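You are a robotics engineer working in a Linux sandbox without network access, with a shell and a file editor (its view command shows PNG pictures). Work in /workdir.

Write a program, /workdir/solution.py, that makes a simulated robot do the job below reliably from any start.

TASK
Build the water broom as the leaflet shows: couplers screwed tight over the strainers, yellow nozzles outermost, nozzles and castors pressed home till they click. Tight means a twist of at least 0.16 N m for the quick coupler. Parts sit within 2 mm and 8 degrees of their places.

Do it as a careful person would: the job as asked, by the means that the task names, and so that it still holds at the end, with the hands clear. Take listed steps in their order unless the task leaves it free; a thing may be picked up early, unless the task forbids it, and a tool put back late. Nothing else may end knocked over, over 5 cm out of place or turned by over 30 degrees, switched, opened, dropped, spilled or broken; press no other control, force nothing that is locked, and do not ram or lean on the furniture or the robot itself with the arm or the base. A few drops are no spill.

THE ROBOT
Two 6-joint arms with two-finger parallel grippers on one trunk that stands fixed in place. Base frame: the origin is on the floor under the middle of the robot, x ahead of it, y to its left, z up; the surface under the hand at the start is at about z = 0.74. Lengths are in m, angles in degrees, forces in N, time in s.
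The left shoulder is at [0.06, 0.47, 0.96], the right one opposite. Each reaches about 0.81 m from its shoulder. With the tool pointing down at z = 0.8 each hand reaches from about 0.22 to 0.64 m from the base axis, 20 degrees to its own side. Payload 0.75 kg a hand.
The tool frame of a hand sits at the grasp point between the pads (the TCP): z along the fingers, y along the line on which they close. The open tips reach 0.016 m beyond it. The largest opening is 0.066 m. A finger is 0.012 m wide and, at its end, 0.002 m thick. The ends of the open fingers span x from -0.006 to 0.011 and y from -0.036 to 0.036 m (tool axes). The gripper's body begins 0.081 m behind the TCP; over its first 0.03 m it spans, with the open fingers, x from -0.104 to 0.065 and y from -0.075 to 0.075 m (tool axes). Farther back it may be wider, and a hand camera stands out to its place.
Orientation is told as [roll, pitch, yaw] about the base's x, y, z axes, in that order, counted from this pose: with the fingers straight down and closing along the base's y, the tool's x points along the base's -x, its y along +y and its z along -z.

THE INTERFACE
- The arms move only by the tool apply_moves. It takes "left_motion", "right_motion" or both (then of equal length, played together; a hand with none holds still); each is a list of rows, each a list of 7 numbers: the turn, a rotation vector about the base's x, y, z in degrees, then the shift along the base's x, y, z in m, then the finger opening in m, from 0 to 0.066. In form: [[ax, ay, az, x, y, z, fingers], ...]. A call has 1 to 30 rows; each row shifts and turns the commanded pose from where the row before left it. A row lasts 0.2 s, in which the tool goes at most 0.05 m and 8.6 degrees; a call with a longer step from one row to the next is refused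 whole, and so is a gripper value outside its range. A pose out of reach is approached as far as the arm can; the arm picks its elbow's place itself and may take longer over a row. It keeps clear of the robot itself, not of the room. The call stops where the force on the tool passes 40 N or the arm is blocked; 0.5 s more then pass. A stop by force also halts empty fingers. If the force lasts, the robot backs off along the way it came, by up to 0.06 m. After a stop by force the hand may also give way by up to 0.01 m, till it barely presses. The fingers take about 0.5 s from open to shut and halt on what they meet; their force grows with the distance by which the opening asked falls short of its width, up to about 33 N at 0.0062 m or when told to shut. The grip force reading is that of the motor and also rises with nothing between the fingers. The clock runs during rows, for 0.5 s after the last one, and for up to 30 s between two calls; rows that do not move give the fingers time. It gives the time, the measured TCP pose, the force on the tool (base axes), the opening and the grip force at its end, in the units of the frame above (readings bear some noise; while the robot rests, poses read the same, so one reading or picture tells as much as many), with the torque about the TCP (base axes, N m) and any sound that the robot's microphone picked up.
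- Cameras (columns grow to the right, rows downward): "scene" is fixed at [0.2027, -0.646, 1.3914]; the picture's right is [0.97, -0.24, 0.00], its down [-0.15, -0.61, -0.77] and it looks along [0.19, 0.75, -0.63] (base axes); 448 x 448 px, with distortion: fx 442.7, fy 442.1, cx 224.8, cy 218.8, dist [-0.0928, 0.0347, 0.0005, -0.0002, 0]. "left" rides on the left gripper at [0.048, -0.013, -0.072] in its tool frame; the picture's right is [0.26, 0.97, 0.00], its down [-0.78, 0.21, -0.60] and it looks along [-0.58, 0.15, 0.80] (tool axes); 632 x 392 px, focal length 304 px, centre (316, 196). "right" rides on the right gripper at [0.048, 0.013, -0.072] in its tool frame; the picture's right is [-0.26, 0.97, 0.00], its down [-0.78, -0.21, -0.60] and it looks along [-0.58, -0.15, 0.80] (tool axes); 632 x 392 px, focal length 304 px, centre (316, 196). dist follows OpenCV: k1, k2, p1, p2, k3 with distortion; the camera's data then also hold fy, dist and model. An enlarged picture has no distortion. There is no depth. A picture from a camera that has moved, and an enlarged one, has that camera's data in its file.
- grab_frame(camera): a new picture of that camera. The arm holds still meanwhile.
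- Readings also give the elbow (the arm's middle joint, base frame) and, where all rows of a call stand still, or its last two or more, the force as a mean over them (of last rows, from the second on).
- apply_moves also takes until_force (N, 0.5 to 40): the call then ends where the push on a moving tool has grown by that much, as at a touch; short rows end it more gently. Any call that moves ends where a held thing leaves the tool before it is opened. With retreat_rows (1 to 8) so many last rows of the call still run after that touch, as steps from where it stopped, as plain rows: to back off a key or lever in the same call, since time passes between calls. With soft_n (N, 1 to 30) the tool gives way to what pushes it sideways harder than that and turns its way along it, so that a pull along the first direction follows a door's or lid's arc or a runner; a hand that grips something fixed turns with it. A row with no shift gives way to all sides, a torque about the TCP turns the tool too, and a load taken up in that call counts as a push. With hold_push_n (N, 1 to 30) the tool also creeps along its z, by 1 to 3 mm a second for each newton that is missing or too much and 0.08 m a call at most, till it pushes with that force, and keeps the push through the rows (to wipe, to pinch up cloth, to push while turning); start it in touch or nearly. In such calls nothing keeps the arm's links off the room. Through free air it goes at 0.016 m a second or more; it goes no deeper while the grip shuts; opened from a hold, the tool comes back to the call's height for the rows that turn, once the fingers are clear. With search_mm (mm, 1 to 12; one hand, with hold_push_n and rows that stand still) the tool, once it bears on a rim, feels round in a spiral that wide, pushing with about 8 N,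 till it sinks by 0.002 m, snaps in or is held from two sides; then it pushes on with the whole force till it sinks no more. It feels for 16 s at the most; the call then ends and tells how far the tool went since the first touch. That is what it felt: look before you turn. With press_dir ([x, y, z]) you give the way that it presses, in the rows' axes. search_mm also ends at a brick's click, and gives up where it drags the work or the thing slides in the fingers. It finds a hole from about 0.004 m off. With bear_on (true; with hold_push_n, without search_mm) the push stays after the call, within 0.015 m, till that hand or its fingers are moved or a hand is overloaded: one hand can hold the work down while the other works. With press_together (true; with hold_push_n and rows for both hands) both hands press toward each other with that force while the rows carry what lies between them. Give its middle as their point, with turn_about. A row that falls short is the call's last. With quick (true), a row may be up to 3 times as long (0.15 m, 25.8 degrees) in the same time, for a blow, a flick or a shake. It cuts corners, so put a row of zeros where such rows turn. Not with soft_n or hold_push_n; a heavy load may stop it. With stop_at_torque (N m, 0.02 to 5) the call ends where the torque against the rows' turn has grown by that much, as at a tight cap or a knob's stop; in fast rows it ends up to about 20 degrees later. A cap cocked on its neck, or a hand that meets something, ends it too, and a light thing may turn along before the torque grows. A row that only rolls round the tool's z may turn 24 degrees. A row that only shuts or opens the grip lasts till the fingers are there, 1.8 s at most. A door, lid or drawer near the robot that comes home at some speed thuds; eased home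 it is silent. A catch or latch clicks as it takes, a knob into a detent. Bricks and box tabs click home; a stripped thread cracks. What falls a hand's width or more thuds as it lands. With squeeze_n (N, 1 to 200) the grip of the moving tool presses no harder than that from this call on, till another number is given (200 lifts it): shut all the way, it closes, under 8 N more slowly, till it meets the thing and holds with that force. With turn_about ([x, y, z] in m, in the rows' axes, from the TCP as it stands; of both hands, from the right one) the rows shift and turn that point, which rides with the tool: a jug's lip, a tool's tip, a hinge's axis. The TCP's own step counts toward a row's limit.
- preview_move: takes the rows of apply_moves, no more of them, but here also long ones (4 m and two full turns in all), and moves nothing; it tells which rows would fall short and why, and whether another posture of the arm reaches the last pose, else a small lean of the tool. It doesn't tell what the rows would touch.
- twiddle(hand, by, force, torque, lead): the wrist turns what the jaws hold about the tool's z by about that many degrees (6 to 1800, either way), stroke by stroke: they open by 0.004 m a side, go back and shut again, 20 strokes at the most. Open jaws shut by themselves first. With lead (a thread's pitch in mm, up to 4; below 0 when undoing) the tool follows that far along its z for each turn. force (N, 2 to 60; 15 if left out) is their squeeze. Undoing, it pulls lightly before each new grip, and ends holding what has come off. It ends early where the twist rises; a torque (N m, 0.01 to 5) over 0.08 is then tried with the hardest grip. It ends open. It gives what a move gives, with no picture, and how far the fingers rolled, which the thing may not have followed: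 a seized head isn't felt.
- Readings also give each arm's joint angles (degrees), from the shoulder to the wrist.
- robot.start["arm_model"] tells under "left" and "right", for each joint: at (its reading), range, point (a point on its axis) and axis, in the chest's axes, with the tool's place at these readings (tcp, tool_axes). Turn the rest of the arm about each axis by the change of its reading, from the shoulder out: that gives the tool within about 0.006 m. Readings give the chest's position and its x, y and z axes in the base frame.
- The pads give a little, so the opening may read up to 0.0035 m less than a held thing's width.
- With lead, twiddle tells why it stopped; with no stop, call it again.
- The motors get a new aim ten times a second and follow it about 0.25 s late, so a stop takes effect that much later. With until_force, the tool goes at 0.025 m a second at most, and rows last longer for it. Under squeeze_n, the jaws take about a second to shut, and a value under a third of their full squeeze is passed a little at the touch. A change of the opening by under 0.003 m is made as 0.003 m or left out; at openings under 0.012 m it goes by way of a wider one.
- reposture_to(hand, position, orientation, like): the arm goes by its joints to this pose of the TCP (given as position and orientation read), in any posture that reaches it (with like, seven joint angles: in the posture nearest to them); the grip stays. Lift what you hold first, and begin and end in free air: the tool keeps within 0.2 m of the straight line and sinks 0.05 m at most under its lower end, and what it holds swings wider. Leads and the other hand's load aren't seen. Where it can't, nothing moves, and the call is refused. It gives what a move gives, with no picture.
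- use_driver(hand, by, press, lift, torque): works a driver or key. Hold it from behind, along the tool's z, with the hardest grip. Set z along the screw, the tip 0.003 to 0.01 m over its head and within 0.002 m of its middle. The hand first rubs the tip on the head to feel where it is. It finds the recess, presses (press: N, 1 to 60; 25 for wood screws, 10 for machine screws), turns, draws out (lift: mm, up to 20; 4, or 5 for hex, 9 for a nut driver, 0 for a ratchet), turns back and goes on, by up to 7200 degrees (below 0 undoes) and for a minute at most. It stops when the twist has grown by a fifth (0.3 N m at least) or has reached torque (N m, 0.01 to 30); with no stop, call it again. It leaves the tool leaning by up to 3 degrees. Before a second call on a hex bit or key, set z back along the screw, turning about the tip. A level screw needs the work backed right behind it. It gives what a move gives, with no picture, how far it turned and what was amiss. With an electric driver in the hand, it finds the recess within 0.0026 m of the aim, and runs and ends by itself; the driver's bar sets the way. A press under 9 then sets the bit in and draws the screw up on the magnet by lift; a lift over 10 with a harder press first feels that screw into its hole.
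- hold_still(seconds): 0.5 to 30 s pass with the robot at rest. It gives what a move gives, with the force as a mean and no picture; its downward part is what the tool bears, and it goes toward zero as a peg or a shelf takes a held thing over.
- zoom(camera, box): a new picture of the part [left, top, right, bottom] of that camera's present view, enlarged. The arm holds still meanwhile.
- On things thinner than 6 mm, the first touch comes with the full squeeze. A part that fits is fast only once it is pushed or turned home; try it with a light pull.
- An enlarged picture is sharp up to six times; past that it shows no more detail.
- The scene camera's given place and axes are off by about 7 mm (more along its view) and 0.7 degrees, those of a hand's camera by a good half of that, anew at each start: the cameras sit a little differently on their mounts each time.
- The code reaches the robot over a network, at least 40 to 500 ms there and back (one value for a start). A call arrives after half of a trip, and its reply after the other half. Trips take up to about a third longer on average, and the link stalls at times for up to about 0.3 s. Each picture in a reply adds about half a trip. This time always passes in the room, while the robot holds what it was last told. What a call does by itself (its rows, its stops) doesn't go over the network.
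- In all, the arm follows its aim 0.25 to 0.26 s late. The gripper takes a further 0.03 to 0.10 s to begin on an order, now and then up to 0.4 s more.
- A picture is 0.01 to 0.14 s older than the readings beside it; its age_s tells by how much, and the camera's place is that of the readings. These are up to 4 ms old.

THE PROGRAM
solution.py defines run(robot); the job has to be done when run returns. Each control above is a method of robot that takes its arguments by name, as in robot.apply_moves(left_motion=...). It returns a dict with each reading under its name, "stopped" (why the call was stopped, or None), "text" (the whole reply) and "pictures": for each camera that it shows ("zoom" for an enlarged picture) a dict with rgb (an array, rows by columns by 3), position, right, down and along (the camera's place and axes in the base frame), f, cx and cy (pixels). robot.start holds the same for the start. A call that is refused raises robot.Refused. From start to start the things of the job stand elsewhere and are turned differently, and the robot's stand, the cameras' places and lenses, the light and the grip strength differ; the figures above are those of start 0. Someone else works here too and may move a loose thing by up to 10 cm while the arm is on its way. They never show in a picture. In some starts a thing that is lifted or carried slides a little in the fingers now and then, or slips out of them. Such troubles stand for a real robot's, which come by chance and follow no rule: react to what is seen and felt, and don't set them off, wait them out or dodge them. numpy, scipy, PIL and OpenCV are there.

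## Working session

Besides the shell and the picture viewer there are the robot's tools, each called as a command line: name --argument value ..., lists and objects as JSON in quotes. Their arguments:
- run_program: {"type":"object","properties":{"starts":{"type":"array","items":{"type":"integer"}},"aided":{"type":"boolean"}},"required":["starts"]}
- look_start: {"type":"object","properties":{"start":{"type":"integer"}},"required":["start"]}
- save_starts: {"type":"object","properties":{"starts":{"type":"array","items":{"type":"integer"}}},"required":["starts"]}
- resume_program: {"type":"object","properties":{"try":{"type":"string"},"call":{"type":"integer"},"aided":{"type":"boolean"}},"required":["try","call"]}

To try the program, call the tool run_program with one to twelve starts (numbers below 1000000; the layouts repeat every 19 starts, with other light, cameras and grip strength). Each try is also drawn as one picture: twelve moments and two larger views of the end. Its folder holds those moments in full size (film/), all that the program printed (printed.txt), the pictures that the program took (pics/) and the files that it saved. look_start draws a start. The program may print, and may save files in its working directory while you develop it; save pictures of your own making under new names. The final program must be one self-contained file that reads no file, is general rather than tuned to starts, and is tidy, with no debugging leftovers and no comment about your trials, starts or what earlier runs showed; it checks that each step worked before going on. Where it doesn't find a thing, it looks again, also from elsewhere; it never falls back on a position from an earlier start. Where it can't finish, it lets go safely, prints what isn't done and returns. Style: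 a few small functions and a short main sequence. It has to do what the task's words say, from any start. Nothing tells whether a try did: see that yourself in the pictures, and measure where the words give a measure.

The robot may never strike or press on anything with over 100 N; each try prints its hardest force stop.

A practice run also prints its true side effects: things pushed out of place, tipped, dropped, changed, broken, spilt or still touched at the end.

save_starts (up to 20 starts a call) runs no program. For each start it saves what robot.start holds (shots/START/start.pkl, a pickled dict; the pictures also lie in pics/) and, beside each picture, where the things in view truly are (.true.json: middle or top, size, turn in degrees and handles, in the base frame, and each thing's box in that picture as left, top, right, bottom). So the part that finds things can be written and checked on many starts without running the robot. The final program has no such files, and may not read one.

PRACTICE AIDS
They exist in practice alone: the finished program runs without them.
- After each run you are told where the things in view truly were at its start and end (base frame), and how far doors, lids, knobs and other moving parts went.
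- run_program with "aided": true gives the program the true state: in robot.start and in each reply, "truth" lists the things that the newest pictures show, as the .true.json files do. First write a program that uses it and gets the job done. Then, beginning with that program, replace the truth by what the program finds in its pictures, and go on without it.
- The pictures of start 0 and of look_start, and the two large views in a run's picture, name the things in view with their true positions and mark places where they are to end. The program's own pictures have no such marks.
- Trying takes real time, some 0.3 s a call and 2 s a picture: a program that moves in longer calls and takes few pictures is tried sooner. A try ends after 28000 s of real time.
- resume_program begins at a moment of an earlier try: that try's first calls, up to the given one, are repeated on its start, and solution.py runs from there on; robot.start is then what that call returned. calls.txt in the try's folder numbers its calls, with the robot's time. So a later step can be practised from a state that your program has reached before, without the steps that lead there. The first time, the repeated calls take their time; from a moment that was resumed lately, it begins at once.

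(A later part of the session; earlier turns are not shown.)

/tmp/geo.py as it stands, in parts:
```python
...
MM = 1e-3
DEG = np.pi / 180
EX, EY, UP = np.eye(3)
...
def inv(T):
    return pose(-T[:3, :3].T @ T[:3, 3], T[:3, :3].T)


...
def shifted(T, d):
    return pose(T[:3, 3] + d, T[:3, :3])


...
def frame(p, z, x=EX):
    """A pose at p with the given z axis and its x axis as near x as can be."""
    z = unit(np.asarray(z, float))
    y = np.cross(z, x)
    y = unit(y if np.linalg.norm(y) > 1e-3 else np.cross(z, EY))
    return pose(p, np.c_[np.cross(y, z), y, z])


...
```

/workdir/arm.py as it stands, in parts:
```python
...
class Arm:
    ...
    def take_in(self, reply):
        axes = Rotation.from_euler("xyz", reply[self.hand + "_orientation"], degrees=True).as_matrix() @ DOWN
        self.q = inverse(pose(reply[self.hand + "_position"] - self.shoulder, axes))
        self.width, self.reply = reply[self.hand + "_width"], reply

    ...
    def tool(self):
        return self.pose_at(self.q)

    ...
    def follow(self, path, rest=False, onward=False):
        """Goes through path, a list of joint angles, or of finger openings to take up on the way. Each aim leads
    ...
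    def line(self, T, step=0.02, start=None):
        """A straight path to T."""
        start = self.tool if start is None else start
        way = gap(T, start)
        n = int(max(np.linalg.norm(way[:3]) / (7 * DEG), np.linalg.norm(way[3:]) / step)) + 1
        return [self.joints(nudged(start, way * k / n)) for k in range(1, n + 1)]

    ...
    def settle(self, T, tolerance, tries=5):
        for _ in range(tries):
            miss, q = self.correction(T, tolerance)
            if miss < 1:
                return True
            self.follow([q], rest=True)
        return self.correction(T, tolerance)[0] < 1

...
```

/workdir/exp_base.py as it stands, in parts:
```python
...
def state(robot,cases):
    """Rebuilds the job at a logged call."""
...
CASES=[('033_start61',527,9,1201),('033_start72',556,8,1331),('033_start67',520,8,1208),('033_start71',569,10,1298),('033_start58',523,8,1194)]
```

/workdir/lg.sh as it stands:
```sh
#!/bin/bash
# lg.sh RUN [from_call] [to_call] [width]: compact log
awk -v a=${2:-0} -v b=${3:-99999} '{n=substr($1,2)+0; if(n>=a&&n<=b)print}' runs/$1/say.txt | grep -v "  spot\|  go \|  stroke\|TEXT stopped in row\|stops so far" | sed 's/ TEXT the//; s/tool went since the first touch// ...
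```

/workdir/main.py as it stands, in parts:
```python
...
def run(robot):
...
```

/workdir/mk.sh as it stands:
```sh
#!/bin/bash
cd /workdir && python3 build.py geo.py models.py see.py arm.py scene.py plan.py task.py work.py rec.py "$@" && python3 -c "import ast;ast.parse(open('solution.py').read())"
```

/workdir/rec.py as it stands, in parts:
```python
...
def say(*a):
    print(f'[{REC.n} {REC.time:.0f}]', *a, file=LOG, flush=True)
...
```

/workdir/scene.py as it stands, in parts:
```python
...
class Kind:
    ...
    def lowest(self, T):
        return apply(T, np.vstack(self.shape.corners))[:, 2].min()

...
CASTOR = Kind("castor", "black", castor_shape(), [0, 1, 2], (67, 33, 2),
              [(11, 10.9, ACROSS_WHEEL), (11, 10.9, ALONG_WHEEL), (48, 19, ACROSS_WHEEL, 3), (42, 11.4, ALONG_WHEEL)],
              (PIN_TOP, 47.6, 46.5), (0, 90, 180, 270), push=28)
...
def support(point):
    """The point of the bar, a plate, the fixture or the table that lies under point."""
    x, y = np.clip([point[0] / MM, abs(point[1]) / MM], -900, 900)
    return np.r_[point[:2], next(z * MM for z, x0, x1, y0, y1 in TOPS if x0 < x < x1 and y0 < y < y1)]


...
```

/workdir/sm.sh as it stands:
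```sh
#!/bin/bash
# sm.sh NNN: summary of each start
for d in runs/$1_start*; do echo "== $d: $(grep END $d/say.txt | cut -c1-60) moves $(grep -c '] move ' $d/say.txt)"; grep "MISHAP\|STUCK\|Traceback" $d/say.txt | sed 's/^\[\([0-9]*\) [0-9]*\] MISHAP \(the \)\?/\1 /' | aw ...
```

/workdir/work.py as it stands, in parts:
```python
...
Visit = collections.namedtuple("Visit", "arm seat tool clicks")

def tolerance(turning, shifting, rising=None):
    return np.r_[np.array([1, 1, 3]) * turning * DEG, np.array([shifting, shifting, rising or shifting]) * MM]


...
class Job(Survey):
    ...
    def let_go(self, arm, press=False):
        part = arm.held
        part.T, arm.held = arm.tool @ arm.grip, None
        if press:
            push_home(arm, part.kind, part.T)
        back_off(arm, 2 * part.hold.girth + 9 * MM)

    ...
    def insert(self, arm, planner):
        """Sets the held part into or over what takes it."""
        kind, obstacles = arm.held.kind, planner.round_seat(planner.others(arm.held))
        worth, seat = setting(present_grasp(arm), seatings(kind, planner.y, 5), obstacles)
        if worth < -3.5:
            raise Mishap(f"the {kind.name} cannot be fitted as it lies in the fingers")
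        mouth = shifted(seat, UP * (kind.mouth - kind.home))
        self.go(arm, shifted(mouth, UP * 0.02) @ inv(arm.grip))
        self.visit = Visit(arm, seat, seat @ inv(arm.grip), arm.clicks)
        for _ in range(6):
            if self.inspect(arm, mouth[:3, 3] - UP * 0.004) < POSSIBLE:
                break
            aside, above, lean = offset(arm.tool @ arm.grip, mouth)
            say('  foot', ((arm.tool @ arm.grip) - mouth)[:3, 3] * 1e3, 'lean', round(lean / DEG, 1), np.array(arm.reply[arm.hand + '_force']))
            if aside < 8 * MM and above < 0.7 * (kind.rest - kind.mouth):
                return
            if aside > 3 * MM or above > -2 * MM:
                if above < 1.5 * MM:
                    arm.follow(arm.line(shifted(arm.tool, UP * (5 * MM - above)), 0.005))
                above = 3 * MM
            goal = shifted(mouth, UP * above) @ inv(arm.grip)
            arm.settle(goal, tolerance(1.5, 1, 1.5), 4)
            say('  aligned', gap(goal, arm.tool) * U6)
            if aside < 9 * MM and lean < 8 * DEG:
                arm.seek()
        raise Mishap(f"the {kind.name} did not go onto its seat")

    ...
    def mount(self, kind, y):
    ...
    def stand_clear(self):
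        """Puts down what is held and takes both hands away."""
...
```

```bash
cd /workdir && cat runs/036_start61/printed.txt | head; ls runs/036_start61/film runs/036_start61/pics | head -30; ls runs/033_start57; cat ck.py; sed -n 1,115p models.py
```

```text
runs/036_start61/film:
00_1201s.png
01_1265s.png
02_1265s.png
03_1333s.png
04_1403s.png
05_1403s.png
06_1483s.png
07_1483s.png
08_1572s.png
09_1657s.png
10_1657s.png
11_1701s.png

runs/036_start61/pics:
586_zoom.json
586_zoom.png
589_left.json
589_left.png
590_zoom.json
590_zoom.png
604_left.json
604_left.png
605_zoom.json
605_zoom.png
607_left.json
607_left.png
608_zoom.json
608_zoom.png
616_right.json
calls.txt
ck_0.pkl
ck_1.pkl
ck_10.pkl
ck_11.pkl
ck_12.pkl
ck_13.pkl
ck_14.pkl
ck_15.pkl
ck_2.pkl
ck_3.pkl
ck_4.pkl
ck_5.pkl
ck_6.pkl
ck_7.pkl
ck_8.pkl
ck_9.pkl
film
film.png
log.pk
pics
printed.txt
say.txt
solution.py
from work import *
import pickle,time,sys
np.set_printoptions(linewidth=200,suppress=True,precision=1)
KN={k.name:k for k in KINDS}
def loadck(run,k):
    S=pickle.load(open(f'runs/{run}/ck_{k}.pkl','rb')); parts=[];arms=[]
    for d in S['parts']:
        p=Part(KN[d['kind']],d['T']); vars(p).update({k:v for k,v in d.items() if k!='kind'}); p.hold=p.kind.holds[d.get('hold',0)]; parts.append(p)
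    for d in S['arms']:
        a=Arm.__new__(Arm); vars(a).update(d); a.held=None; arms.append(a)
    return arms,parts,[(KN[a],b) for a,b in S['rest']['to_do']]
import glob,json
from mont import load
TN={'jet strainer':STRAINER,'quick coupler':COUPLER,'yellow nozzle':YELLOW,'green nozzle':GREEN,'height spacer':SPACER,'swivel castor':CASTOR}
SURV={s:('027' if s in(1,4,6,12) else '029' if s>15 else '028')+f'_start{s}' for s in range(19)}
def truth(s):
    out={}
    for f in glob.glob(f'shots/{s}/pics/*.true.json'):
        for t in json.load(open(f))['things']: out[(t['name'],tuple(t['centre']))]=t
    return list(out.values())
def origin(arms):
    g=np.mean([a.shoulder-a.root[:3,3] for a in arms],0)
    return np.array([0.55+0.05*round((g[0]-0.55)/0.05),-0.005+0.05*round((g[1]+0.005)/0.05),0.74])
from geo import *


# ---------------------------------------------------------------- the things, in mm; a part's z is up when it is fitted

def chamfered(r, z0, z1, c0, c1):
    return [(r - c0, z0), (r, z0 + c0), (r, z1 - c1), (r - c1, z1)]


def strainer_shape():
    stem, head = [(3.5, 0), (4.7, 1.3), (4.7, 11)], chamfered(6.7, 11, 20.2, 0.2, 1)
    return Shape(0.7).lathe(stem, stem[:2]).lathe(head, [*head[1:], (3.45, 20.2)])


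def coupler_shape():
    shape = Shape(0.9).prism(circle(14, 0, 6), circle(14, 12.85, 6)).ring(9.1, 0)
    shape.lathe([(10.9, 12.85), (10.9, 16.75)], [(10.9, 12.85)])
    return shape.lathe([(12.85, 16.75), (12.85, 34.8), (12.2, 35.5)], [(12.85, 16.75), (12.2, 35.5), (6.85, 35.5)])


def nozzle_shape():
    plug, head = [(4.3, 0), (5.5, 1.2), (5.5, 13)], chamfered(10.5, 13, 26.15, 0.85, 1)
    return Shape(0.8).lathe(plug, [*plug, (5.5, 5.15), (5.5, 8.2)]).lathe(head, [*head, (8.3, 26.15)])


def spacer_shape():
    body = [(10.9, 0), (10.9, 13.7)]
    return Shape(0.8).lathe(body, [*body, (6.37, 0), (6.37, 13.7)])


def castor_shape():
    shape = Shape(1.2).lathe([(10.9, 0), (10.9, 21.2)], [(10.9, 0), (7.05, 0)])
    shape.lathe([(12.4, 21.2), (12.4, 25.3)], [(12.4, 21.2)])
    tyre = chamfered(19, -8.45, 8.45, 2.5, 2.5)
    shape.lathe(tyre, [*tyre[1:3], (12, -8.45), (12, 8.45)], T=pose((3, 0, 48.25), turn(EX * np.pi / 2)))
    shape.box((-10.95, 10.95), (-11.4, 11.4), (25.3, 27.3), rims=(0,), sides=False)
    cheek = [(-10.95, 27.3), (10.95, 27.3), (8.8, 50.5), (3, 55.8), (-2.8, 50.5)]
    for side in (-1, 1):
        shape.prism(*([(x, side * y, z) for x, z in cheek] for y in (8.45, 11.4)), rims=(1,), sides=False)
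    return shape


PORTS, PINS = (-84.3, -28.1, 28.1, 84.3), (-150, 150)
BAR_TOP, PORT_TOP, PIN_TOP = 33, 44.8, 65.9


def bench_shape():
    """The bar in its fixture and what stands round it. The origin is on the table under the bar's middle."""
    shape = Shape(1.5).box((-35.6, 36.4), (-189.7, 189.7), (0, 6.3))
    shape.box((-14.9, 14.9), (-168.7, 168.7), (6.3, BAR_TOP), rims=()).line((14.9, -168, BAR_TOP), (14.9, 168, BAR_TOP))
    for side in (-1, 1):
        shape.line((-14, side * 168.7, BAR_TOP), (14, side * 168.7, BAR_TOP))
        shape.box((-14.9, 14.9), (side * 170.5, side * 181.3), (6.3, 21.2))
        for front in (-1, 1):
            shape.box((front * 15.7, front * 26.1), (side * 104.5, side * 132), (6.3, 21.2))
    for y in PORTS:
        port = [(8.6, BAR_TOP), (8.6, PORT_TOP - 1.1), (8.3, PORT_TOP - 0.85)]
        shape.lathe(port, [port[0], (7.6, PORT_TOP), (5.15, PORT_TOP - 0.8)], (0, y))
    for y in PINS:
        pin = [(5.9, BAR_TOP), (5.9, PIN_TOP - 1.6), (4.45, PIN_TOP)]
        shape.lathe(pin, pin, (0, y))
    for side in (-1, 1):
        shape.box((-180.8, -88.7), (side * 33, side * 217), (0, 17))
        shape.lathe([(5, 17), (5, 29)], [(5, 17)], (-110.5, side * 194))
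        for y in (56, 102, 148, 194):
            shape.ring(5.3, 17, (-158.6, side * y))
    shape.box((-27, 17), (377, 421), (0, 20))
    return shape


def finger_section(opening, back):
    """The corners (x, y, z) of the cross-section of the +y finger so many mm behind its tip."""
    k, inner = min(back, 72) / 16, 0.515 * opening / MM - 0.1
    near, far, y0, y1 = 6 + 3.3 * k, -4.3 - 5 * k, inner + 1.25 * k, inner + 1.65 + 6.6 * k
    return np.array([(x, y, 16 - back) for x, y in ((near, y0), (far, y0), (far, y1), (near, y1))])


def fingers_shape(opening):
    shape = Shape(0.7)
    for side in (-1, 1):
        tip, mid, root = (finger_section(opening, back) * [1, side, 1] for back in (0, 16, 72))
        shape.solid(np.r_[tip, root + np.outer([1, 0, 0, 1], [4, 0, 0])]).line(tip[0], tip[3], 4).line(tip[0], tip[1], 12)
        shape.line(tip[1], mid[1], 20).line(tip[3], mid[3], 20)
    return shape


def surroundings_shape():
    """Room to stay out of: scrap dish, piston, valve, brass inlet and leaflets."""
    shape = Shape()
    for xs, ys, top in (((-212, -117), (310, 458), 28), ((-15, 5), (389, 409), 110), ((-110, 10), (465, 620), 150),
                        ((15, 60), (-10, 10), 32)):
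        shape.solid([(x, y, z) for x in xs for y in ys for z in (0, top)])
    return shape.solid([(x, y, z) for x, z in ((60, 0), (160, 280), (400, 0)) for y in (-300, 700)])


BODY = (((-30, -75, -115), (30, 75, -81)), ((28, -27, -98), (66, 27, -68)), ((-105, -25, -145), (-30, 25, -90)),
        ((-35, -40, -230), (35, 40, -115)))


BODY_CORNERS = np.array([corner for box in BODY for corner in itertools.product(*zip(*box))]) * MM


def hand_points(opening):
    """Points all over the gripper, in the tool's frame."""
    pts = []
    for back in (0, 2, 5, 9, 14, 20, 27, 35, 44, 54, 65, 76, 88):
        corners = finger_section(opening, back)
        for a, b in zip(corners, np.roll(corners, 1, 0)):
            row = np.linspace(a, b, int(np.linalg.norm(b - a) / (3 + back / 10)) + 2)[1:]
            pts += [row, row * [1, -1, 1]]
    for lo, hi in BODY:
        axes = [np.linspace(a, b, int((b - a) / 12) + 2) for a, b in zip(lo, hi)]
        block = np.stack(np.meshgrid(*axes), -1).reshape(-1, 3)
        pts.append(block[(np.isclose(block, lo) | np.isclose(block, hi)).any(1)])
    return np.vstack(pts) * MM
```

```bash
cd /workdir && ./lg.sh 033_start75 345 420 170 | head -70; ./sm.sh 033 | head -70
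```

```text
[346 838] down [0.4 0.2 0.3 -3.2 3.8 5.] [-1.6 -5. -0.5]
[347 841] move coupler [-238. 144. 19.] [-0.5 -0.9 -0.] left tilt 57 direct True merit 3.12
[352 856] look coupler 0.89 [-2.3 1.1 -0.7 3.2 5.9 -6.9] at [-226. 165.3 12.2] [-5.1 -8.6 0.4] bench True 0.88 151 1 [-0.1 0.3 0.1 0.9 0.9 1.]
[352 856] MISHAP the coupler lies otherwise than it was seen
[352 856] move coupler [-234.9 150. 12.9] [-0.5 -0.9 0.] left tilt 52 direct True merit 2.71
[355 860] look coupler 0.89 [0. -0.2 -0. -0.4 0.3 0.6] at [-226.4 165.5 12.7] [-5.1 -8.6 0.4] bench True 0.87 169 1 [-0. 0.2 0.1 -0.2 0.6 1.3]
[357 865] settled [0.5 -0.2 0.4 0.3 -0.5 0.5] [1. -1.4 -1.3]
[358 867] width 24.6 want 25.7
[361 869] inhand 0.91 [0.1 -0.4 0.3 0.5 -0.2 -0.3] w 24.6 bench True 0.81 165 1 [0.1 0. -0.1 -0.5 0.3 0.7]
[364 876] inhand 0.96 [0.1 0. -0. 0. 0. 0.2] w 24.6 bench True 0.77 346 1 [-0.1 -0.3 -0.2 0.1 1.2 -0.8]
[364 876] foot [0.5 2.9 13.1] lean 1.6 [-1.3 1.6 -1.3]
[365 878] aligned [-0.1 -1.2 -1.8 0.7 0.8 -0.9]
[367 894] left : [0.0051, 0.001, -0.0058]
[369 894] inhand 0.76 [0. 3.9 0. -0.4 0.1 -1.3] w 24.6 bench True 0.76 437 1 [0. -0.2 -0.1 -0.1 0.3 0.]
[369 894] foot [6.1 -0.3 -13.4] lean 3.5 [-1.5 0.2 1.7]
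[372 898] look coupler 0.92 [0.4 8.1 -1.7 -5.1 0.2 -0.9] at [1.1 84.2 39.6] [2. -0.1 9.8] bench True 0.7 647 12 [-0.2 -0. -0.2 -0. 0.1 -0.6]
[372 898] MISHAP the coupler does not sit right
[372 898] move coupler [4.7 84. 57.] [0.2 -0. 1.] left tilt 40 direct True merit 3.27
[375 904] look coupler 1.04 [-0.1 1.4 0.1 -0.9 0.8 -0.4] at [0.2 84.9 39.3] [2.3 -0.1 9.7] bench True 0.68 694 12 [-0.5 -0.4 -0.3 -0.4 1.1 -1.3]
[379 913] settled [0.2 0.7 -0.4 -1.5 1.1 -1.4] [-1.3 1.1 0.5]
[380 915] width 24.3 want 25.7
[381 918] MISHAP the coupler slipped out of the fingers
[404 974] move coupler [13.2 76.3 35.2] [-0.1 0.1 1.] left tilt 25 direct True merit 1.74
[407 988] look coupler 0.36 [-4.3 3.9 37.8 3. 0.1 2.9] at [17.9 74.8 20.5] [-1. 1. 9.9] bench True 0.64 650 12 [-0.2 -0.4 -0.3 -0.2 -0.9 -0.7]
[407 988] anew 0.98 [4.3 6.5 21.8 -13.8 9.2 19.5]
[407 988] MISHAP the coupler lies otherwise than it was seen
[407 988] move coupler [1.2 83.8 54.9] [-0. -0. 1.] left tilt 25 direct True merit 3.39
[410 996] look coupler 1.06 [-0.4 0. -0. -0.3 0.7 -0.5] at [0.9 84.5 36.6] [-0. 0.1 10.] bench True 0.7 898 12 [-0.5 -0.4 -0.4 -0.4 0.6 -0.9]
[411 1001] settled [-0.1 -0.1 0.2 0.2 0.4 0.2] [-3.6 3.6 -0.3]
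[412 1003] width 24.3 want 25.7
[415 1005] inhand 1.05 [2.2 -6.9 5.8 -3.1 -0.2 2.9] w 24.3 bench True 0.71 653 5 [0.2 4.8 0. 5.5 -0.9 -1.3]
[418 1010] inhand 0.87 [-2.8 5.9 2.2 2.2 1.8 6.6] w 24.3 bench False 0.38 524 12 [-0.7 -0.9 0.3 -2.6 1.9 -3.]
[418 1010] foot [-1. -0.9 13.4] lean 7.3 [5.2 -5.3 -8.3]
== runs/033_start57: [775 1683] END 0 1683.2 cpu 141.99231278 moves 23
   coupler does not sit right: 244 355
== runs/033_start58: [858 1818] END 0 1817.7 cpu 203.237543263 moves 26
   coupler cannot be fitted as it lies in the fingers: 141
   yellow nozzle slipped out of the fingers: 652
   yellow nozzle does not sit right: 533
   coupler is no longer where it was: 128
   green nozzle slipped out of the fingers: 608
== runs/033_start60: [809 1898] END 0 1898.3 cpu 165.431054442 moves 22
== runs/033_start61: [611 1384] END 7 1384.2 cpu 125.892255139 moves 15
   green nozzle does not sit right: 537
   1367] STUCK a green nozzle could not be fitted: [610
   fingers did not get hold of the coupler: 292
   no green nozzle was found that can be taken: 558 574 590 606 610 610 610 610 610 610 610
   green nozzle is no longer where it was: 541
== runs/033_start62: [734 1607] END 0 1606.6 cpu 136.331083126 moves 24
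   coupler slipped out of the fingers: 146
== runs/033_start63: [812 1694] END 0 1693.7 cpu 134.156227922 moves 25
   castor lies otherwise than it was seen: 764 784
   fingers did not get hold of the castor: 761
== runs/033_start67: [943 1975] END 0 1974.7 cpu 210.664020245 moves 31
   fingers did not get hold of the castor: 818
   coupler is no longer where it was: 231
== runs/033_start69: [807 1946] END 0 1946.2 cpu 171.194944602 moves 24
   yellow nozzle slipped out of the fingers: 669
   strainer lies otherwise than it was seen: 87
== runs/033_start71: [754 1631] END 0 1630.9 cpu 117.146538407 moves 20
== runs/033_start72: [567 1357] END 8 1356.8 cpu 83.752801207 moves 11
   green nozzle does not sit right: 566
   no green nozzle was found that can be taken: 566 566 566 566 566 566 566 566 566 566 566 566 566
   1344] STUCK a green nozzle could not be fitted: [566
== runs/033_start73: [1556 4410] END 8 4410.5 cpu 254.334950432 moves 25
   green nozzle did not go onto its seat: 662 750 839 930 1019 1105 1191 1279 1368 1457 1548
   4389] STUCK a green nozzle could not be fitted: [1548
   coupler does not sit right: 228
   green nozzle is no longer where it was: 543
   green nozzle is not on its seat: 520
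== runs/033_start75: [749 1687] END 10 1686.7 cpu 224.574503057 moves 20
   1678] STUCK a coupler could not be fitted: [748
   coupler slipped out of the fingers: 381 434 559
   coupler lies otherwise than it was seen: 352 407 551 673 748
   coupler does not sit right: 372
   coupler did not go onto its seat: 542 663 739
```

```bash
cd /workdir && cat exp_base.py e12.py; sed -n 360,375p runs/033_start75/calls.txt | cut -c1-150; grep checkpoint runs/033_start75/say.txt
```

```text
import sys
sys.path.insert(0,'/workdir')
def state(robot,cases):
    """Rebuilds the job at a logged call."""
    global REC, LOG, JOB
    t=robot.start['time']; run,n,label=min(cases,key=lambda c:abs(c[3]-t))[:3]
    LOG=open('say.txt','w'); REC=Rec(robot); JOB=job=restore(REC,run,label)
    f=open(f'/workdir/runs/{run}/log.pk','rb')
    while True:
        name,k,r,dt=pickle.load(f)
        if name=='apply_moves': last=r
        if r['n']==n+1: break
        if name=='apply_moves': prev=r
    REC.n=n
    for a in job.arms:
        tool,q,mount,w,held,grip=r['arms'][a.hand]
        a.take_in(prev); a.q=q; a.aim=q; a.width=w; a.learn(tool); a.held=None; a.parked=not held
        if held:
            arm=a; a.grip=grip; a.opening=0.0
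            a.held=[p for p in job.parts if p.kind.name==held and not p.seated][0]
            a.lag=a.joints(shifted(a.tool,-UP*SAG))-a.q
    return job,arm
CASES=[('033_start61',527,9,1201),('033_start72',556,8,1331),('033_start67',520,8,1208),('033_start71',569,10,1298),('033_start58',523,8,1194)]
def run(robot):
    job,arm=state(robot,CASES); part=arm.held; kind,y=job.to_do[0]
    P=arm.tool@arm.grip; seat=frame((0,y*MM,kind.home),UP,P[:3,0]); job.hints=[]
    job.visit=Visit(arm,seat,seat@inv(arm.grip),arm.clicks)
    job.let_go(arm)
    try:
        for kind,y in job.to_do:
            job.mount(kind,y); say('done',kind.name,y)
    except Stuck as why: print(why)
    job.stand_clear()
360 868.9 s grab_frame
361 869.3 s zoom
362 875.9 s apply_moves
363 876.1 s grab_frame
364 876.5 s zoom
365 878.5 s apply_moves
366 879.6 s apply_moves
367 894.2 s apply_moves
368 894.4 s grab_frame
369 894.9 s zoom
370 898.1 s apply_moves
371 898.3 s grab_frame
372 900.2 s zoom
373 903.6 s apply_moves
374 903.8 s grab_frame
375 905.8 s zoom
[33 65] checkpoint 0
[55 108] checkpoint 1
[79 156] checkpoint 2
[102 210] checkpoint 3
[127 253] checkpoint 4
[251 602] checkpoint 5
[329 807] checkpoint 6
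```

```bash
cd /workdir && mkdir -p bak9 && cp geo.py models.py see.py arm.py scene.py plan.py task.py work.py main.py rec.py bak9/ && python3 - <<'E'
s=open('work.py').read()
s=s.replace('''def tolerance(turning, shifting, rising=None):
    return np.r_[np.array([1, 1, 3]) * turning * DEG, np.array([shifting, shifting, rising or shifting]) * MM]
''','''def tolerance(leaning, shifting, rising=None, turning=None):
    return np.r_[np.array([leaning, leaning, turning or 3 * leaning]) * DEG,
                 np.array([shifting, shifting, rising or shifting]) * MM]
''')
s=s.replace("arm.settle(goal, tolerance(1.5, 1, 1.5), 4)","arm.settle(goal, tolerance(1.5, 1, 1.5, 1.5 if kind is CASTOR else None), 4)")
s=s.replace('''                except Stuck as why:
                    print(why)
''','''                except Stuck as why:
                    print(why)
            if arm.held:
                T = arm.tool @ arm.grip
                arm.follow(arm.line(shifted(arm.tool, UP * (support(T[:3, 3])[2] - arm.held.kind.lowest(T))), 0.004))
                self.let_go(arm)
''')
open('work.py','w').write(s)
s=open('exp_base.py').read()
s=s.replace("CASES=[","CASES=[('033_start75',369,6,894.9),")
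open('exp_base.py','w').write(s)
open('e13.py','w').write('''def run(robot):
    job,arm=state(robot,CASES); part=arm.held; kind,y=job.to_do[0]
    P=arm.tool@arm.grip; seat=frame((0,y*MM,kind.home),UP,P[:3,0]); job.hints=[]
    job.visit=Visit(arm,seat,seat@inv(arm.grip),arm.clicks)
    job.let_go(arm)
    try:
        for kind,y in job.to_do[:1]:
            job.mount(kind,y); say('done',kind.name,y)
    except Stuck as why: print(why)
    job.stand_clear()
''')
E
./mk.sh exp_base.py e13.py
```

```text
(no output)
```

resume_program --try "033_start75" --call 369

```text
start 75: the program crashed; ended at 895 s after 0 calls; force stops 0; side effects: wb coupler is still touched; picture: runs/037_start75/film.png
truly, at the start (base frame, m): jet strainer middle [0.54, -0.233, 0.75], turned -140.0 degrees; jet strainer middle [0.365, 0.005, 0.75], turned -126.0 degrees; jet strainer middle [0.496, 0.29, 0.75], turned -73.0 degrees; jet strainer middle [0.574, -0.23, 0.75], turned 96.0 degrees; height spacer middle [0.5, -0.144, 0.747], turned -65.0 degrees; height spacer middle [0.45, 0.075, 0.764], turned -63.0 degrees; quick coupler middle [0.407, 0.274, 0.753], turned 54.0 degrees; quick coupler middle [0.41, -0.182, 0.77], turned -128.0 degrees; quick coupler middle [0.3, 0.153, 0.753], turned -117.0 degrees; quick coupler middle [0.491, -0.284, 0.753], turned -167.0 degrees; yellow nozzle middle [0.326, -0.106, 0.75], turned -31.0 degrees; green nozzle middle [0.287, -0.013, 0.75], turned -23.0 degrees; green nozzle middle [0.282, -0.263, 0.75], turned -144.0 degrees; yellow nozzle middle [0.354, -0.297, 0.75], turned -74.0 degrees; swivel castor middle [0.442, 0.157, 0.769], turned 136.0 degrees; swivel castor middle [0.449, -0.005, 0.752], turned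 46.0 degrees
truly, at the end (base frame, m): jet strainer middle [0.55, 0.024, 0.785], turned -108.0 degrees; height spacer middle [0.5, -0.144, 0.747], turned -65.0 degrees; height spacer middle [0.45, 0.075, 0.764], turned -63.0 degrees; quick coupler middle [0.55, -0.033, 0.792], turned 167.0 degrees; quick coupler middle [0.41, -0.182, 0.77], turned -128.0 degrees; quick coupler middle [0.55, 0.023, 0.792], turned 159.0 degrees; quick coupler middle [0.554, 0.079, 0.799], turned 169.0 degrees; yellow nozzle middle [0.326, -0.106, 0.75], turned -31.0 degrees; green nozzle middle [0.287, -0.013, 0.75], turned -23.0 degrees; green nozzle middle [0.282, -0.263, 0.75], turned -144.0 degrees; yellow nozzle middle [0.354, -0.297, 0.75], turned -74.0 degrees; swivel castor middle [0.442, 0.157, 0.769], turned 136.0 degrees; swivel castor middle [0.449, -0.005, 0.752], turned 46.0 degrees; spray bar middle [0.572, -0.005, 0.777], turned -90.0 degrees; broom leaflet middle [0.746, -0.022, 0.873], turned -84.0 degrees; new piston middle [0.545, 0.395, 0.79], turned -90.0 degrees
Traceback (most recent call last):
  File "solution.py", line 1808, in run
    job,arm=state(robot,CASES); part=arm.held; kind,y=job.to_do[0]
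            ~~~~~^^^^^^^^^^^^^
  File "solution.py", line 1803, in state
    return job,arm
               ^^^
UnboundLocalError: cannot access local variable 'arm' where it is not associated with a value
```

```bash
cd /workdir && python3 - <<'E'
s=open('exp_base.py').read()
s=s.replace("        if r['n']==n+1: break\n","        if r['n']==n+1: break\n        before=r\n")
s=s.replace("        a.take_in(prev);","        held=held or before['arms'][a.hand][4]\n        a.take_in(prev);")
open('exp_base.py','w').write(s)
E
./mk.sh exp_base.py e13.py
```

```text
(no output)
```

resume_program --try "033_start75" --call 369

```text
start 75: the program ran to its end; ended at 1217 s after 120 calls; force stops 0; side effects: none; picture: runs/038_start75/film.png
truly, at the start (base frame, m): jet strainer middle [0.54, -0.233, 0.75], turned -140.0 degrees; jet strainer middle [0.365, 0.005, 0.75], turned -126.0 degrees; jet strainer middle [0.496, 0.29, 0.75], turned -73.0 degrees; jet strainer middle [0.574, -0.23, 0.75], turned 96.0 degrees; height spacer middle [0.5, -0.144, 0.747], turned -65.0 degrees; height spacer middle [0.45, 0.075, 0.764], turned -63.0 degrees; quick coupler middle [0.407, 0.274, 0.753], turned 54.0 degrees; quick coupler middle [0.41, -0.182, 0.77], turned -128.0 degrees; quick coupler middle [0.3, 0.153, 0.753], turned -117.0 degrees; quick coupler middle [0.491, -0.284, 0.753], turned -167.0 degrees; yellow nozzle middle [0.326, -0.106, 0.75], turned -31.0 degrees; green nozzle middle [0.287, -0.013, 0.75], turned -23.0 degrees; green nozzle middle [0.282, -0.263, 0.75], turned -144.0 degrees; yellow nozzle middle [0.354, -0.297, 0.75], turned -74.0 degrees; swivel castor middle [0.442, 0.157, 0.769], turned 136.0 degrees; swivel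 castor middle [0.449, -0.005, 0.752], turned 46.0 degrees
truly, at the end (base frame, m): height spacer middle [0.5, -0.144, 0.747], turned -65.0 degrees; height spacer middle [0.45, 0.075, 0.764], turned -63.0 degrees; quick coupler middle [0.55, -0.032, 0.792], turned 168.0 degrees; quick coupler middle [0.334, 0.075, 0.758], turned 82.0 degrees; quick coupler middle [0.55, 0.024, 0.792], turned 159.0 degrees; quick coupler middle [0.55, 0.08, 0.792], turned 165.0 degrees; yellow nozzle middle [0.326, -0.106, 0.75], turned -31.0 degrees; green nozzle middle [0.287, -0.013, 0.75], turned -23.0 degrees; green nozzle middle [0.282, -0.263, 0.75], turned -144.0 degrees; yellow nozzle middle [0.354, -0.297, 0.75], turned -74.0 degrees; swivel castor middle [0.442, 0.157, 0.769], turned 136.0 degrees; scrap dish middle [0.385, 0.38, 0.752], turned -90.0 degrees
```

```bash
cd /workdir; awk '{print}' runs/038_start75/say.txt | grep -v "  go \|TEXT stopped" | sed 's/  */ /g' | cut -c1-170 | head -70
```

```text
[373 900] look coupler 0.79 [-0.4 3. -2. -3. -0.2 -0.3] at [ 3.1 83.8 40.3] [1.1 0. 9.9] bench True 0.72 314 1 [-0.2 -0.3 -0.3 0.3 1.5 -1. ]
[373 900] anew 0.85 [ 25.2 8.9 117.3 4.1 -1.9 -7.1]
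[373 900] move coupler [16.3 81.8 50.1] [ 0.3 -0. 0.9] left tilt 52 direct True merit 3.17
[376 909] look coupler 0.58 [-2.6 0.2 -0.2 -4.2 2.3 -2.6] at [ 6.1 84.4 30.8] [3.5 0.2 9.4] bench True 0.63 690 12 [-0.5 -0.6 -0.3 -0.7 1.5 -1.1]
[376 909] anew 0.42 [-94.7 -32.3 -5.4 20.3 -24.9 -10.1]
[376 909] MISHAP the coupler is no longer where it was
[379 918] spot brass [40.1 66.6 0. ] 0.52 ('coupler', array([26.4, 72.7, 22.6]), array([0.9, 1.1, 9.9]))
[394 956] spot brass [35.5 53.1 6.3] 0.67 ('coupler', array([17.8, 65.8, 32. ]), array([2. , 0.7, 9.8]))
[397 965] spot brass [43.4 71.2 0. ] 0.6 ('coupler', array([30.6, 80.1, 17.1]), array([ 2.5, -0.2, 9.7]))
[397 965] move coupler [-140.3 -176.5 31.6] [0.6 0.8 0. ] right tilt -110 direct False merit 2.33
[401 984] look coupler 1.03 [-0.4 -0.4 -0.1 0.8 0. -2.1] at [-150.4 -190.4 28.9] [6.1 7.9 0.3] bench True 0.88 260 1 [-0.1 0. -0.1 0.1 0.6 1. ]
[403 989] settled [-0.6 -0.5 -0.4 0.9 1. -0.5] [-2.2 -1.8 -0.4]
[404 991] width 24.6 want 25.7
[407 993] inhand 0.88 [ 0.6 -0.6 -0. -1.6 0.3 -0.7] w 24.6 bench True 0.94 231 1 [ 0.3 -0.1 -0.1 0.1 -0.2 0.1]
[407 993] put down coupler [-215. 62. 14.] [0. 1. 0.] 2.49
[410 999] inhand 0.79 [ 0. 0. -0. -0. 0. 0.] w 24.6 bench False 0.93 86 1 [ 0. 0.5 -0.1 -0.2 -0.1 1. ]
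[412 1003] down [ 0.1 -0.1 -0.3 2.2 -1.2 -2.1] [-2. -4.1 -0.4]
[413 1006] move coupler [-212.7 78.6 11.9] [0. 1. 0.] left tilt 57 direct True merit 1.62
[417 1018] look coupler 0.93 [ 1.9 0.4 -0. -0.6 0.3 -0.8] at [-213.4 61.2 11.1] [ 0.1 10. 0.3] bench False 0.89 76 1 [ 0.1 0. -0.2 0. -0.1 0. ]
[419 1023] settled [ 0.8 -0.7 -0.6 -0.7 0.1 0.1] [ 0. 0.8 -0.6]
[420 1025] width 24.6 want 25.7
[423 1026] inhand 0.93 [ 1.5 0.2 0.4 1. -0.5 -0.5] w 24.6 bench False 0.94 79 1 [ 0. 0.1 -0. -0.5 -0.3 0.3]
[426 1034] inhand 0.73 [ 0.3 0.1 -0.1 0.3 -0.2 -0.6] w 24.6 bench True 0.7 541 9 [ 0.7 0.3 0.6 -1.8 3.7 2.7]
[426 1034] foot [-4.3 2.3 26.1] lean 3.8 [-3.6 1.5 5.5]
[430 1041] aligned [ 0.7 1.6 -1. 0. 5.7 -13. ]
[432 1045] TEXT the left tool went since the first touch: [-0.0057, 0.0123, 0.0013]
[435 1046] inhand 0.54 [ 1.4 -2.3 0.1 -5.6 0.3 -0.8] w 24.3 bench True 0.69 525 12 [-0.4 0.1 -0.3 1.7 -4. -2.9]
[435 1046] MISHAP the coupler did not go onto its seat
[435 1046] put down coupler [-215. 80. 0.] [0. 0. 1.] 3.13
[438 1054] inhand 0.8 [ 3.1 -3.7 1.1 -4.8 -0.5 -3.5] w 24.3 bench True 0.79 635 1 [-0.1 0.4 -0.3 0.6 -1.7 0.8]
[441 1060] down [-0.3 0. -0.1 -0.3 0.5 1.2] [-0.7 0.8 1.3]
[445 1066] look coupler 0.78 [ 0. 0.1 -5. 0.6 0.6 0.7] at [ 0.6 84.9 38.3] [ 0. -0. 10.] bench False 0.61 633 12 [ 0.4 0.6 0.3 -0.4 -0.3 0.4]
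[445 1066] anew 0.79 [ -0.1 0.1 -125.1 0.5 0.7 0.7]
[445 1066] spin left tilt 38 -104 20 door 0 turns 3.15
[448 1079] look coupler 1.01 [-0.3 -0.1 -0.7 0.2 -0.1 -0.6] at [ 0.7 84.8 37.7] [-0. 0. 10.] bench True 0.78 896 1 [-0.3 -0.3 -0.5 -0.5 0.3 -0.5]
[450 1088] stroke 0 w 24.6 twist 0.08 [-4.4 1.5 0.7] [ -7. -17. 6.] [-0.1 2.8 -0. 0.7 -1. -0.9]
[452 1098] stroke 1 w 24.6 twist 0.04 [-4.2 1.2 0.6] [-10. -16. 3.] [ 0.1 3. 0.2 1. -1.3 -0.9]
[454 1107] stroke 2 w 24.3 twist 0.09 [-3.9 2. -0.1] [-10. -22. 8.] [ 0.1 2.9 0.1 0.5 -1.1 -0.6]
[456 1117] stroke 3 w 24.3 twist 0.12 [-4.2 1.4 0.9] [-12. -27. 11.] [-0. 2.6 -0.1 1. -1.7 -1. ]
[458 1127] stroke 4 w 24.3 twist 0.12 [-5.7 1.3 0.9] [ -8. -25. 10.] [-0. 2.6 -0.1 1.5 -1.4 -0.2]
[460 1136] stroke 5 w 24.3 twist 0.08 [-3.7 2.2 0.2] [-15. -17. 6.] [-0.1 2.7 0.1 1.5 -1.4 0.6]
[464 1149] stroke 6 w 24.3 twist 0.12 [-3.5 1.5 1.8] [-11. -21. 11.] [ 0.5 2.2 -0.4 1.6 -1.2 -1. ]
[467 1160] stroke 7 w 24.3 twist 0.1 [-3.3 -0.1 0.5] [ -5. -36. 9.] [ 0.2 2.4 0.2 1.2 -0.9 0. ]
[469 1170] stroke 8 w 24.8 twist 0.35 [-4.8 1.4 1.4] [ -2. -20. 32.] [0.3 3.1 0.7 1.8 0.7 0.3]
[472 1181] stroke 9 w 18.9 twist 0.0 [-3.4 -3.9 1.2] [-7. -1. 2.] [ -0.6 2.6 -1.5 -7.4 -17.5 4.9]
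[475 1187] look coupler 1.03 [-0. -0.3 0.2 0.3 -0.5 -4.8] at [ 1. 84.3 32.8] [-0.1 0.1 10. ] bench True 0.67 911 12 [ 0. -0.4 -0.1 -0.5 -0.1 -0.6]
[475 1187] tighten left tilt 38 -80 -8 door -8 start -46 flat -46
[478 1193] look coupler 1.03 [ 0.2 -0. 0.2 0.1 0. 0.2] at [ 1.1 84.3 33. ] [-0.1 0. 10. ] bench True 0.76 944 1 [-0.2 -0.6 -0.4 -0.3 -0.3 -1. ]
[485 1206] hex friction 0.09 w 23.5 twist -0.05
[486 1207] hex -47 w 23.5 twist 0.23 [-1.5 0.4 -0.4] [-0.2 0.1 0.7 -0.7 1. -0.2]
[487 1208] hex -48 w 23.5 twist 0.53 [-3.1 1.6 0.4] [-0.3 0.4 0.8 -0.7 0.8 -0.2]
[488 1212] done coupler 84.3
```

```bash
cd /workdir && for d in runs/033_start*; do awk -v d=$d '/\] spin/{if(l)print l; l=substr(d,15)" "$4} /  stroke/{l=l" "$8; if($6<23.5)l=l"(w"$6")"} END{print l}' $d/say.txt; done | cut -c1-170 | head -70
```

```text
57 left 0.08 0.09 0.08 0.06 0.04 0.09 0.04 0.08 0.1 0.06 0.08 0.28 0.29
57 right 0.11 0.06 0.1 0.08 0.08 0.07 0.1 0.07 0.06 0.06 0.09 0.31 0.15
57 left 0.13 0.1 0.03 0.1 0.09 0.16 0.06 0.09 0.32 0.37
57 right 0.08 0.07 0.1 0.08 0.09 0.11 0.07 0.12 0.27 0.19
58 right 0.05 0.1 0.07 0.07 0.09 0.05 0.05 0.06 0.06 0.08 0.11 0.07 0.14 0.09 0.16 0.07(w22.3) 0.43
58 right 0.47 0.3 0.31 0.32 0.31 0.34 0.31 0.27
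58 left 0.07 0.08 0.09 0.12 0.06 0.15 0.11 0.09 0.07 0.43 0.4
58 left 0.05 0.08 0.09 0.1 0.12 0.08 0.08 0.1 0.44 0.42
58 left 0.1 0.1 0.05 0.1 0.12 0.1 0.11 0.12 0.26 0.25
60 left 0.08 0.1 0.09 0.11 0.06 0.05 0.06 0.08 0.08 0.02 0.08 0.49 0.37
60 right 0.13 0.07 0.08 0.13 0.07 0.05 0.1 0.07 0.1 0.11 0.45 0.46
60 left 0.06 0.08 0.09 0.08 0.09 0.09 0.08 0.08 0.29 0.22
60 right 0.15 0.09 0.11 0.1 0.04 0.08 0.1 0.07 0.37 0.28
61 left 0.1 0.06 0.04 0.06 0.1 0.13 0.08 0.08 0.1 0.12 0.13 0.1 0.16
61 right 0.12 0.08 0.09 0.09 0.09 0.12 0.12 0.09 0.1 0.06 0.3 0.18(w21.1)
61 left 0.12 0.05 0.12 0.06 0.05 0.08 0.1 0.08 0.27 0.27
61 right 0.1 0.1 0.11 0.1 0.11 0.12 0.1 0.05 0.35 0.14
62 left 0.06 0.12 0.09 0.12 0.09 0.09 0.08 0.12 0.09 0.36 0.37
62 left 0.05 0.12 0.09 0.09 0.14 0.07 0.04 0.08 0.27 0.24
62 left 0.03 0.08 0.09 0.09 0.06 0.08 0.09 0.11 0.3 0.12(w19.2)
62 left 0.06 0.08 0.06 0.11 0.07 0.06 0.14 0.06 0.44 0.39
63 left 0.06 0.07 0.05 0.07 0.05 0.08 0.05 0.05 0.09 0.07 0.05 0.03 0.05 0.04 0.02 0.09 0.05 0.04 0.32 0.15 0.1
63 right 0.1 0.11 0.08 0.08 0.1 0.06 0.12 0.05 0.06 0.09 0.05 0.09 0.05 0.12 0.06 0.04 0.1 0.38 0.08
63 left 0.09 0.04 0.09 0.03 0.07 0.09 0.09 0.04 0.11 0.07 0.06 0.29 0.31
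63 left 0.07 0.07 0.1 0.11 0.05 0.1 0.05 0.09 0.38 0.19
67 left 0.08 0.09 0.07 0.11 0.1 0.09 0.1 0.07 0.12 0.12 0.05 0.15 0.13
67 right 0.07 0.03 0.08 0.1 0.1 0.07 0.09 0.09 0.12 0.07 0.15 0.28
67 left 0.11 0.09 0.1 0.1 0.09 0.11 0.09 0.08 0.41 0.32
67 left 0.13 0.08 0.09 0.09 0.04 0.08 0.1 0.1 0.3 0.31
69 left 0.09 0.08 0.08 0.1 0.11 0.09 0.08 0.07 0.05 0.09 0.06 0.23 0.36(w21.3)
69 right 0.08 0.1 0.17 0.13 0.16 0.1 0.16 0.25 0.16 0.1
69 right 0.29(w22.9) 0.33(w21.1) 0.2 -0.03(w0.0) 0.27(w21.1) 0.22 0.2 0.21 0.19 0.17 0.15
69 left 0.09 0.07 0.02 0.05 0.14 0.08 0.07 0.1 0.29 0.27
69 left 0.08 0.06 0.12 0.06 0.09 0.09 0.08 0.1 0.54 0.47
71 left 0.11 0.09 0.06 0.14 0.12 0.07 0.02 0.05 0.07 0.09 0.22 0.18
71 left 0.15 0.07 0.1 0.17 0.14 0.04
71 right 0.08 0.11 0.07 0.03 0.07 0.07 0.09 0.05 0.06 0.09 0.31 0.34
71 left 0.07 0.05 0.1 0.1 0.09 0.08 0.1 0.06 0.41 0.4
71 right 0.04 0.06 0.09 0.09 0.06 0.08 0.1 0.1 0.26 0.08
72 right 0.06 0.04 0.06 0.06 0.08 0.09 0.03 -0.0 0.06 0.05 0.08 0.07 0.04 0.11 0.08 0.05 0.07 0.36 0.17
72 left 0.1 0.04 0.05 0.06 0.05 0.09 0.1 0.06 0.1 0.08 0.08 0.07 0.06 0.05 0.05 0.05 0.09 0.37 0.17 0.22
72 right 0.06 0.09 0.11 0.04 0.1 0.06 0.03 0.08 0.1 0.06 0.09 0.18 0.28(w21.0)
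72 right 0.1 0.06 0.1 0.1 0.08 0.06 0.09 0.1 0.31 0.12
73 left 0.11 0.08 0.11 0.1 0.14 0.11 0.14 0.13 0.11 0.11 0.11 0.31 0.14 0.13
73 right 0.07 0.06 0.11 0.08 0.09 0.1 0.1 0.06 0.13 0.06 0.27 0.17
73 left 0.1 0.14 0.09 0.06 0.11 0.07 0.16 0.09 0.38 0.1
73 right 0.08 0.09 0.07 0.08 0.09 0.06 0.04 0.09 0.16 0.27
75 left 0.05 0.06 0.06 0.05 0.05 0.09 0.11 0.12 0.08 0.05 0.34 0.05(w0.0)
75 left 0.02(w0.0) 0.06 0.12 0.09 0.12 0.05 0.13 0.11 0.14 0.1 0.09 0.11 0.15
75 right 0.09 0.06 0.03 0.1 0.01 0.04 0.07 0.12 0.07 0.1 0.2 0.25(w21.3)
```

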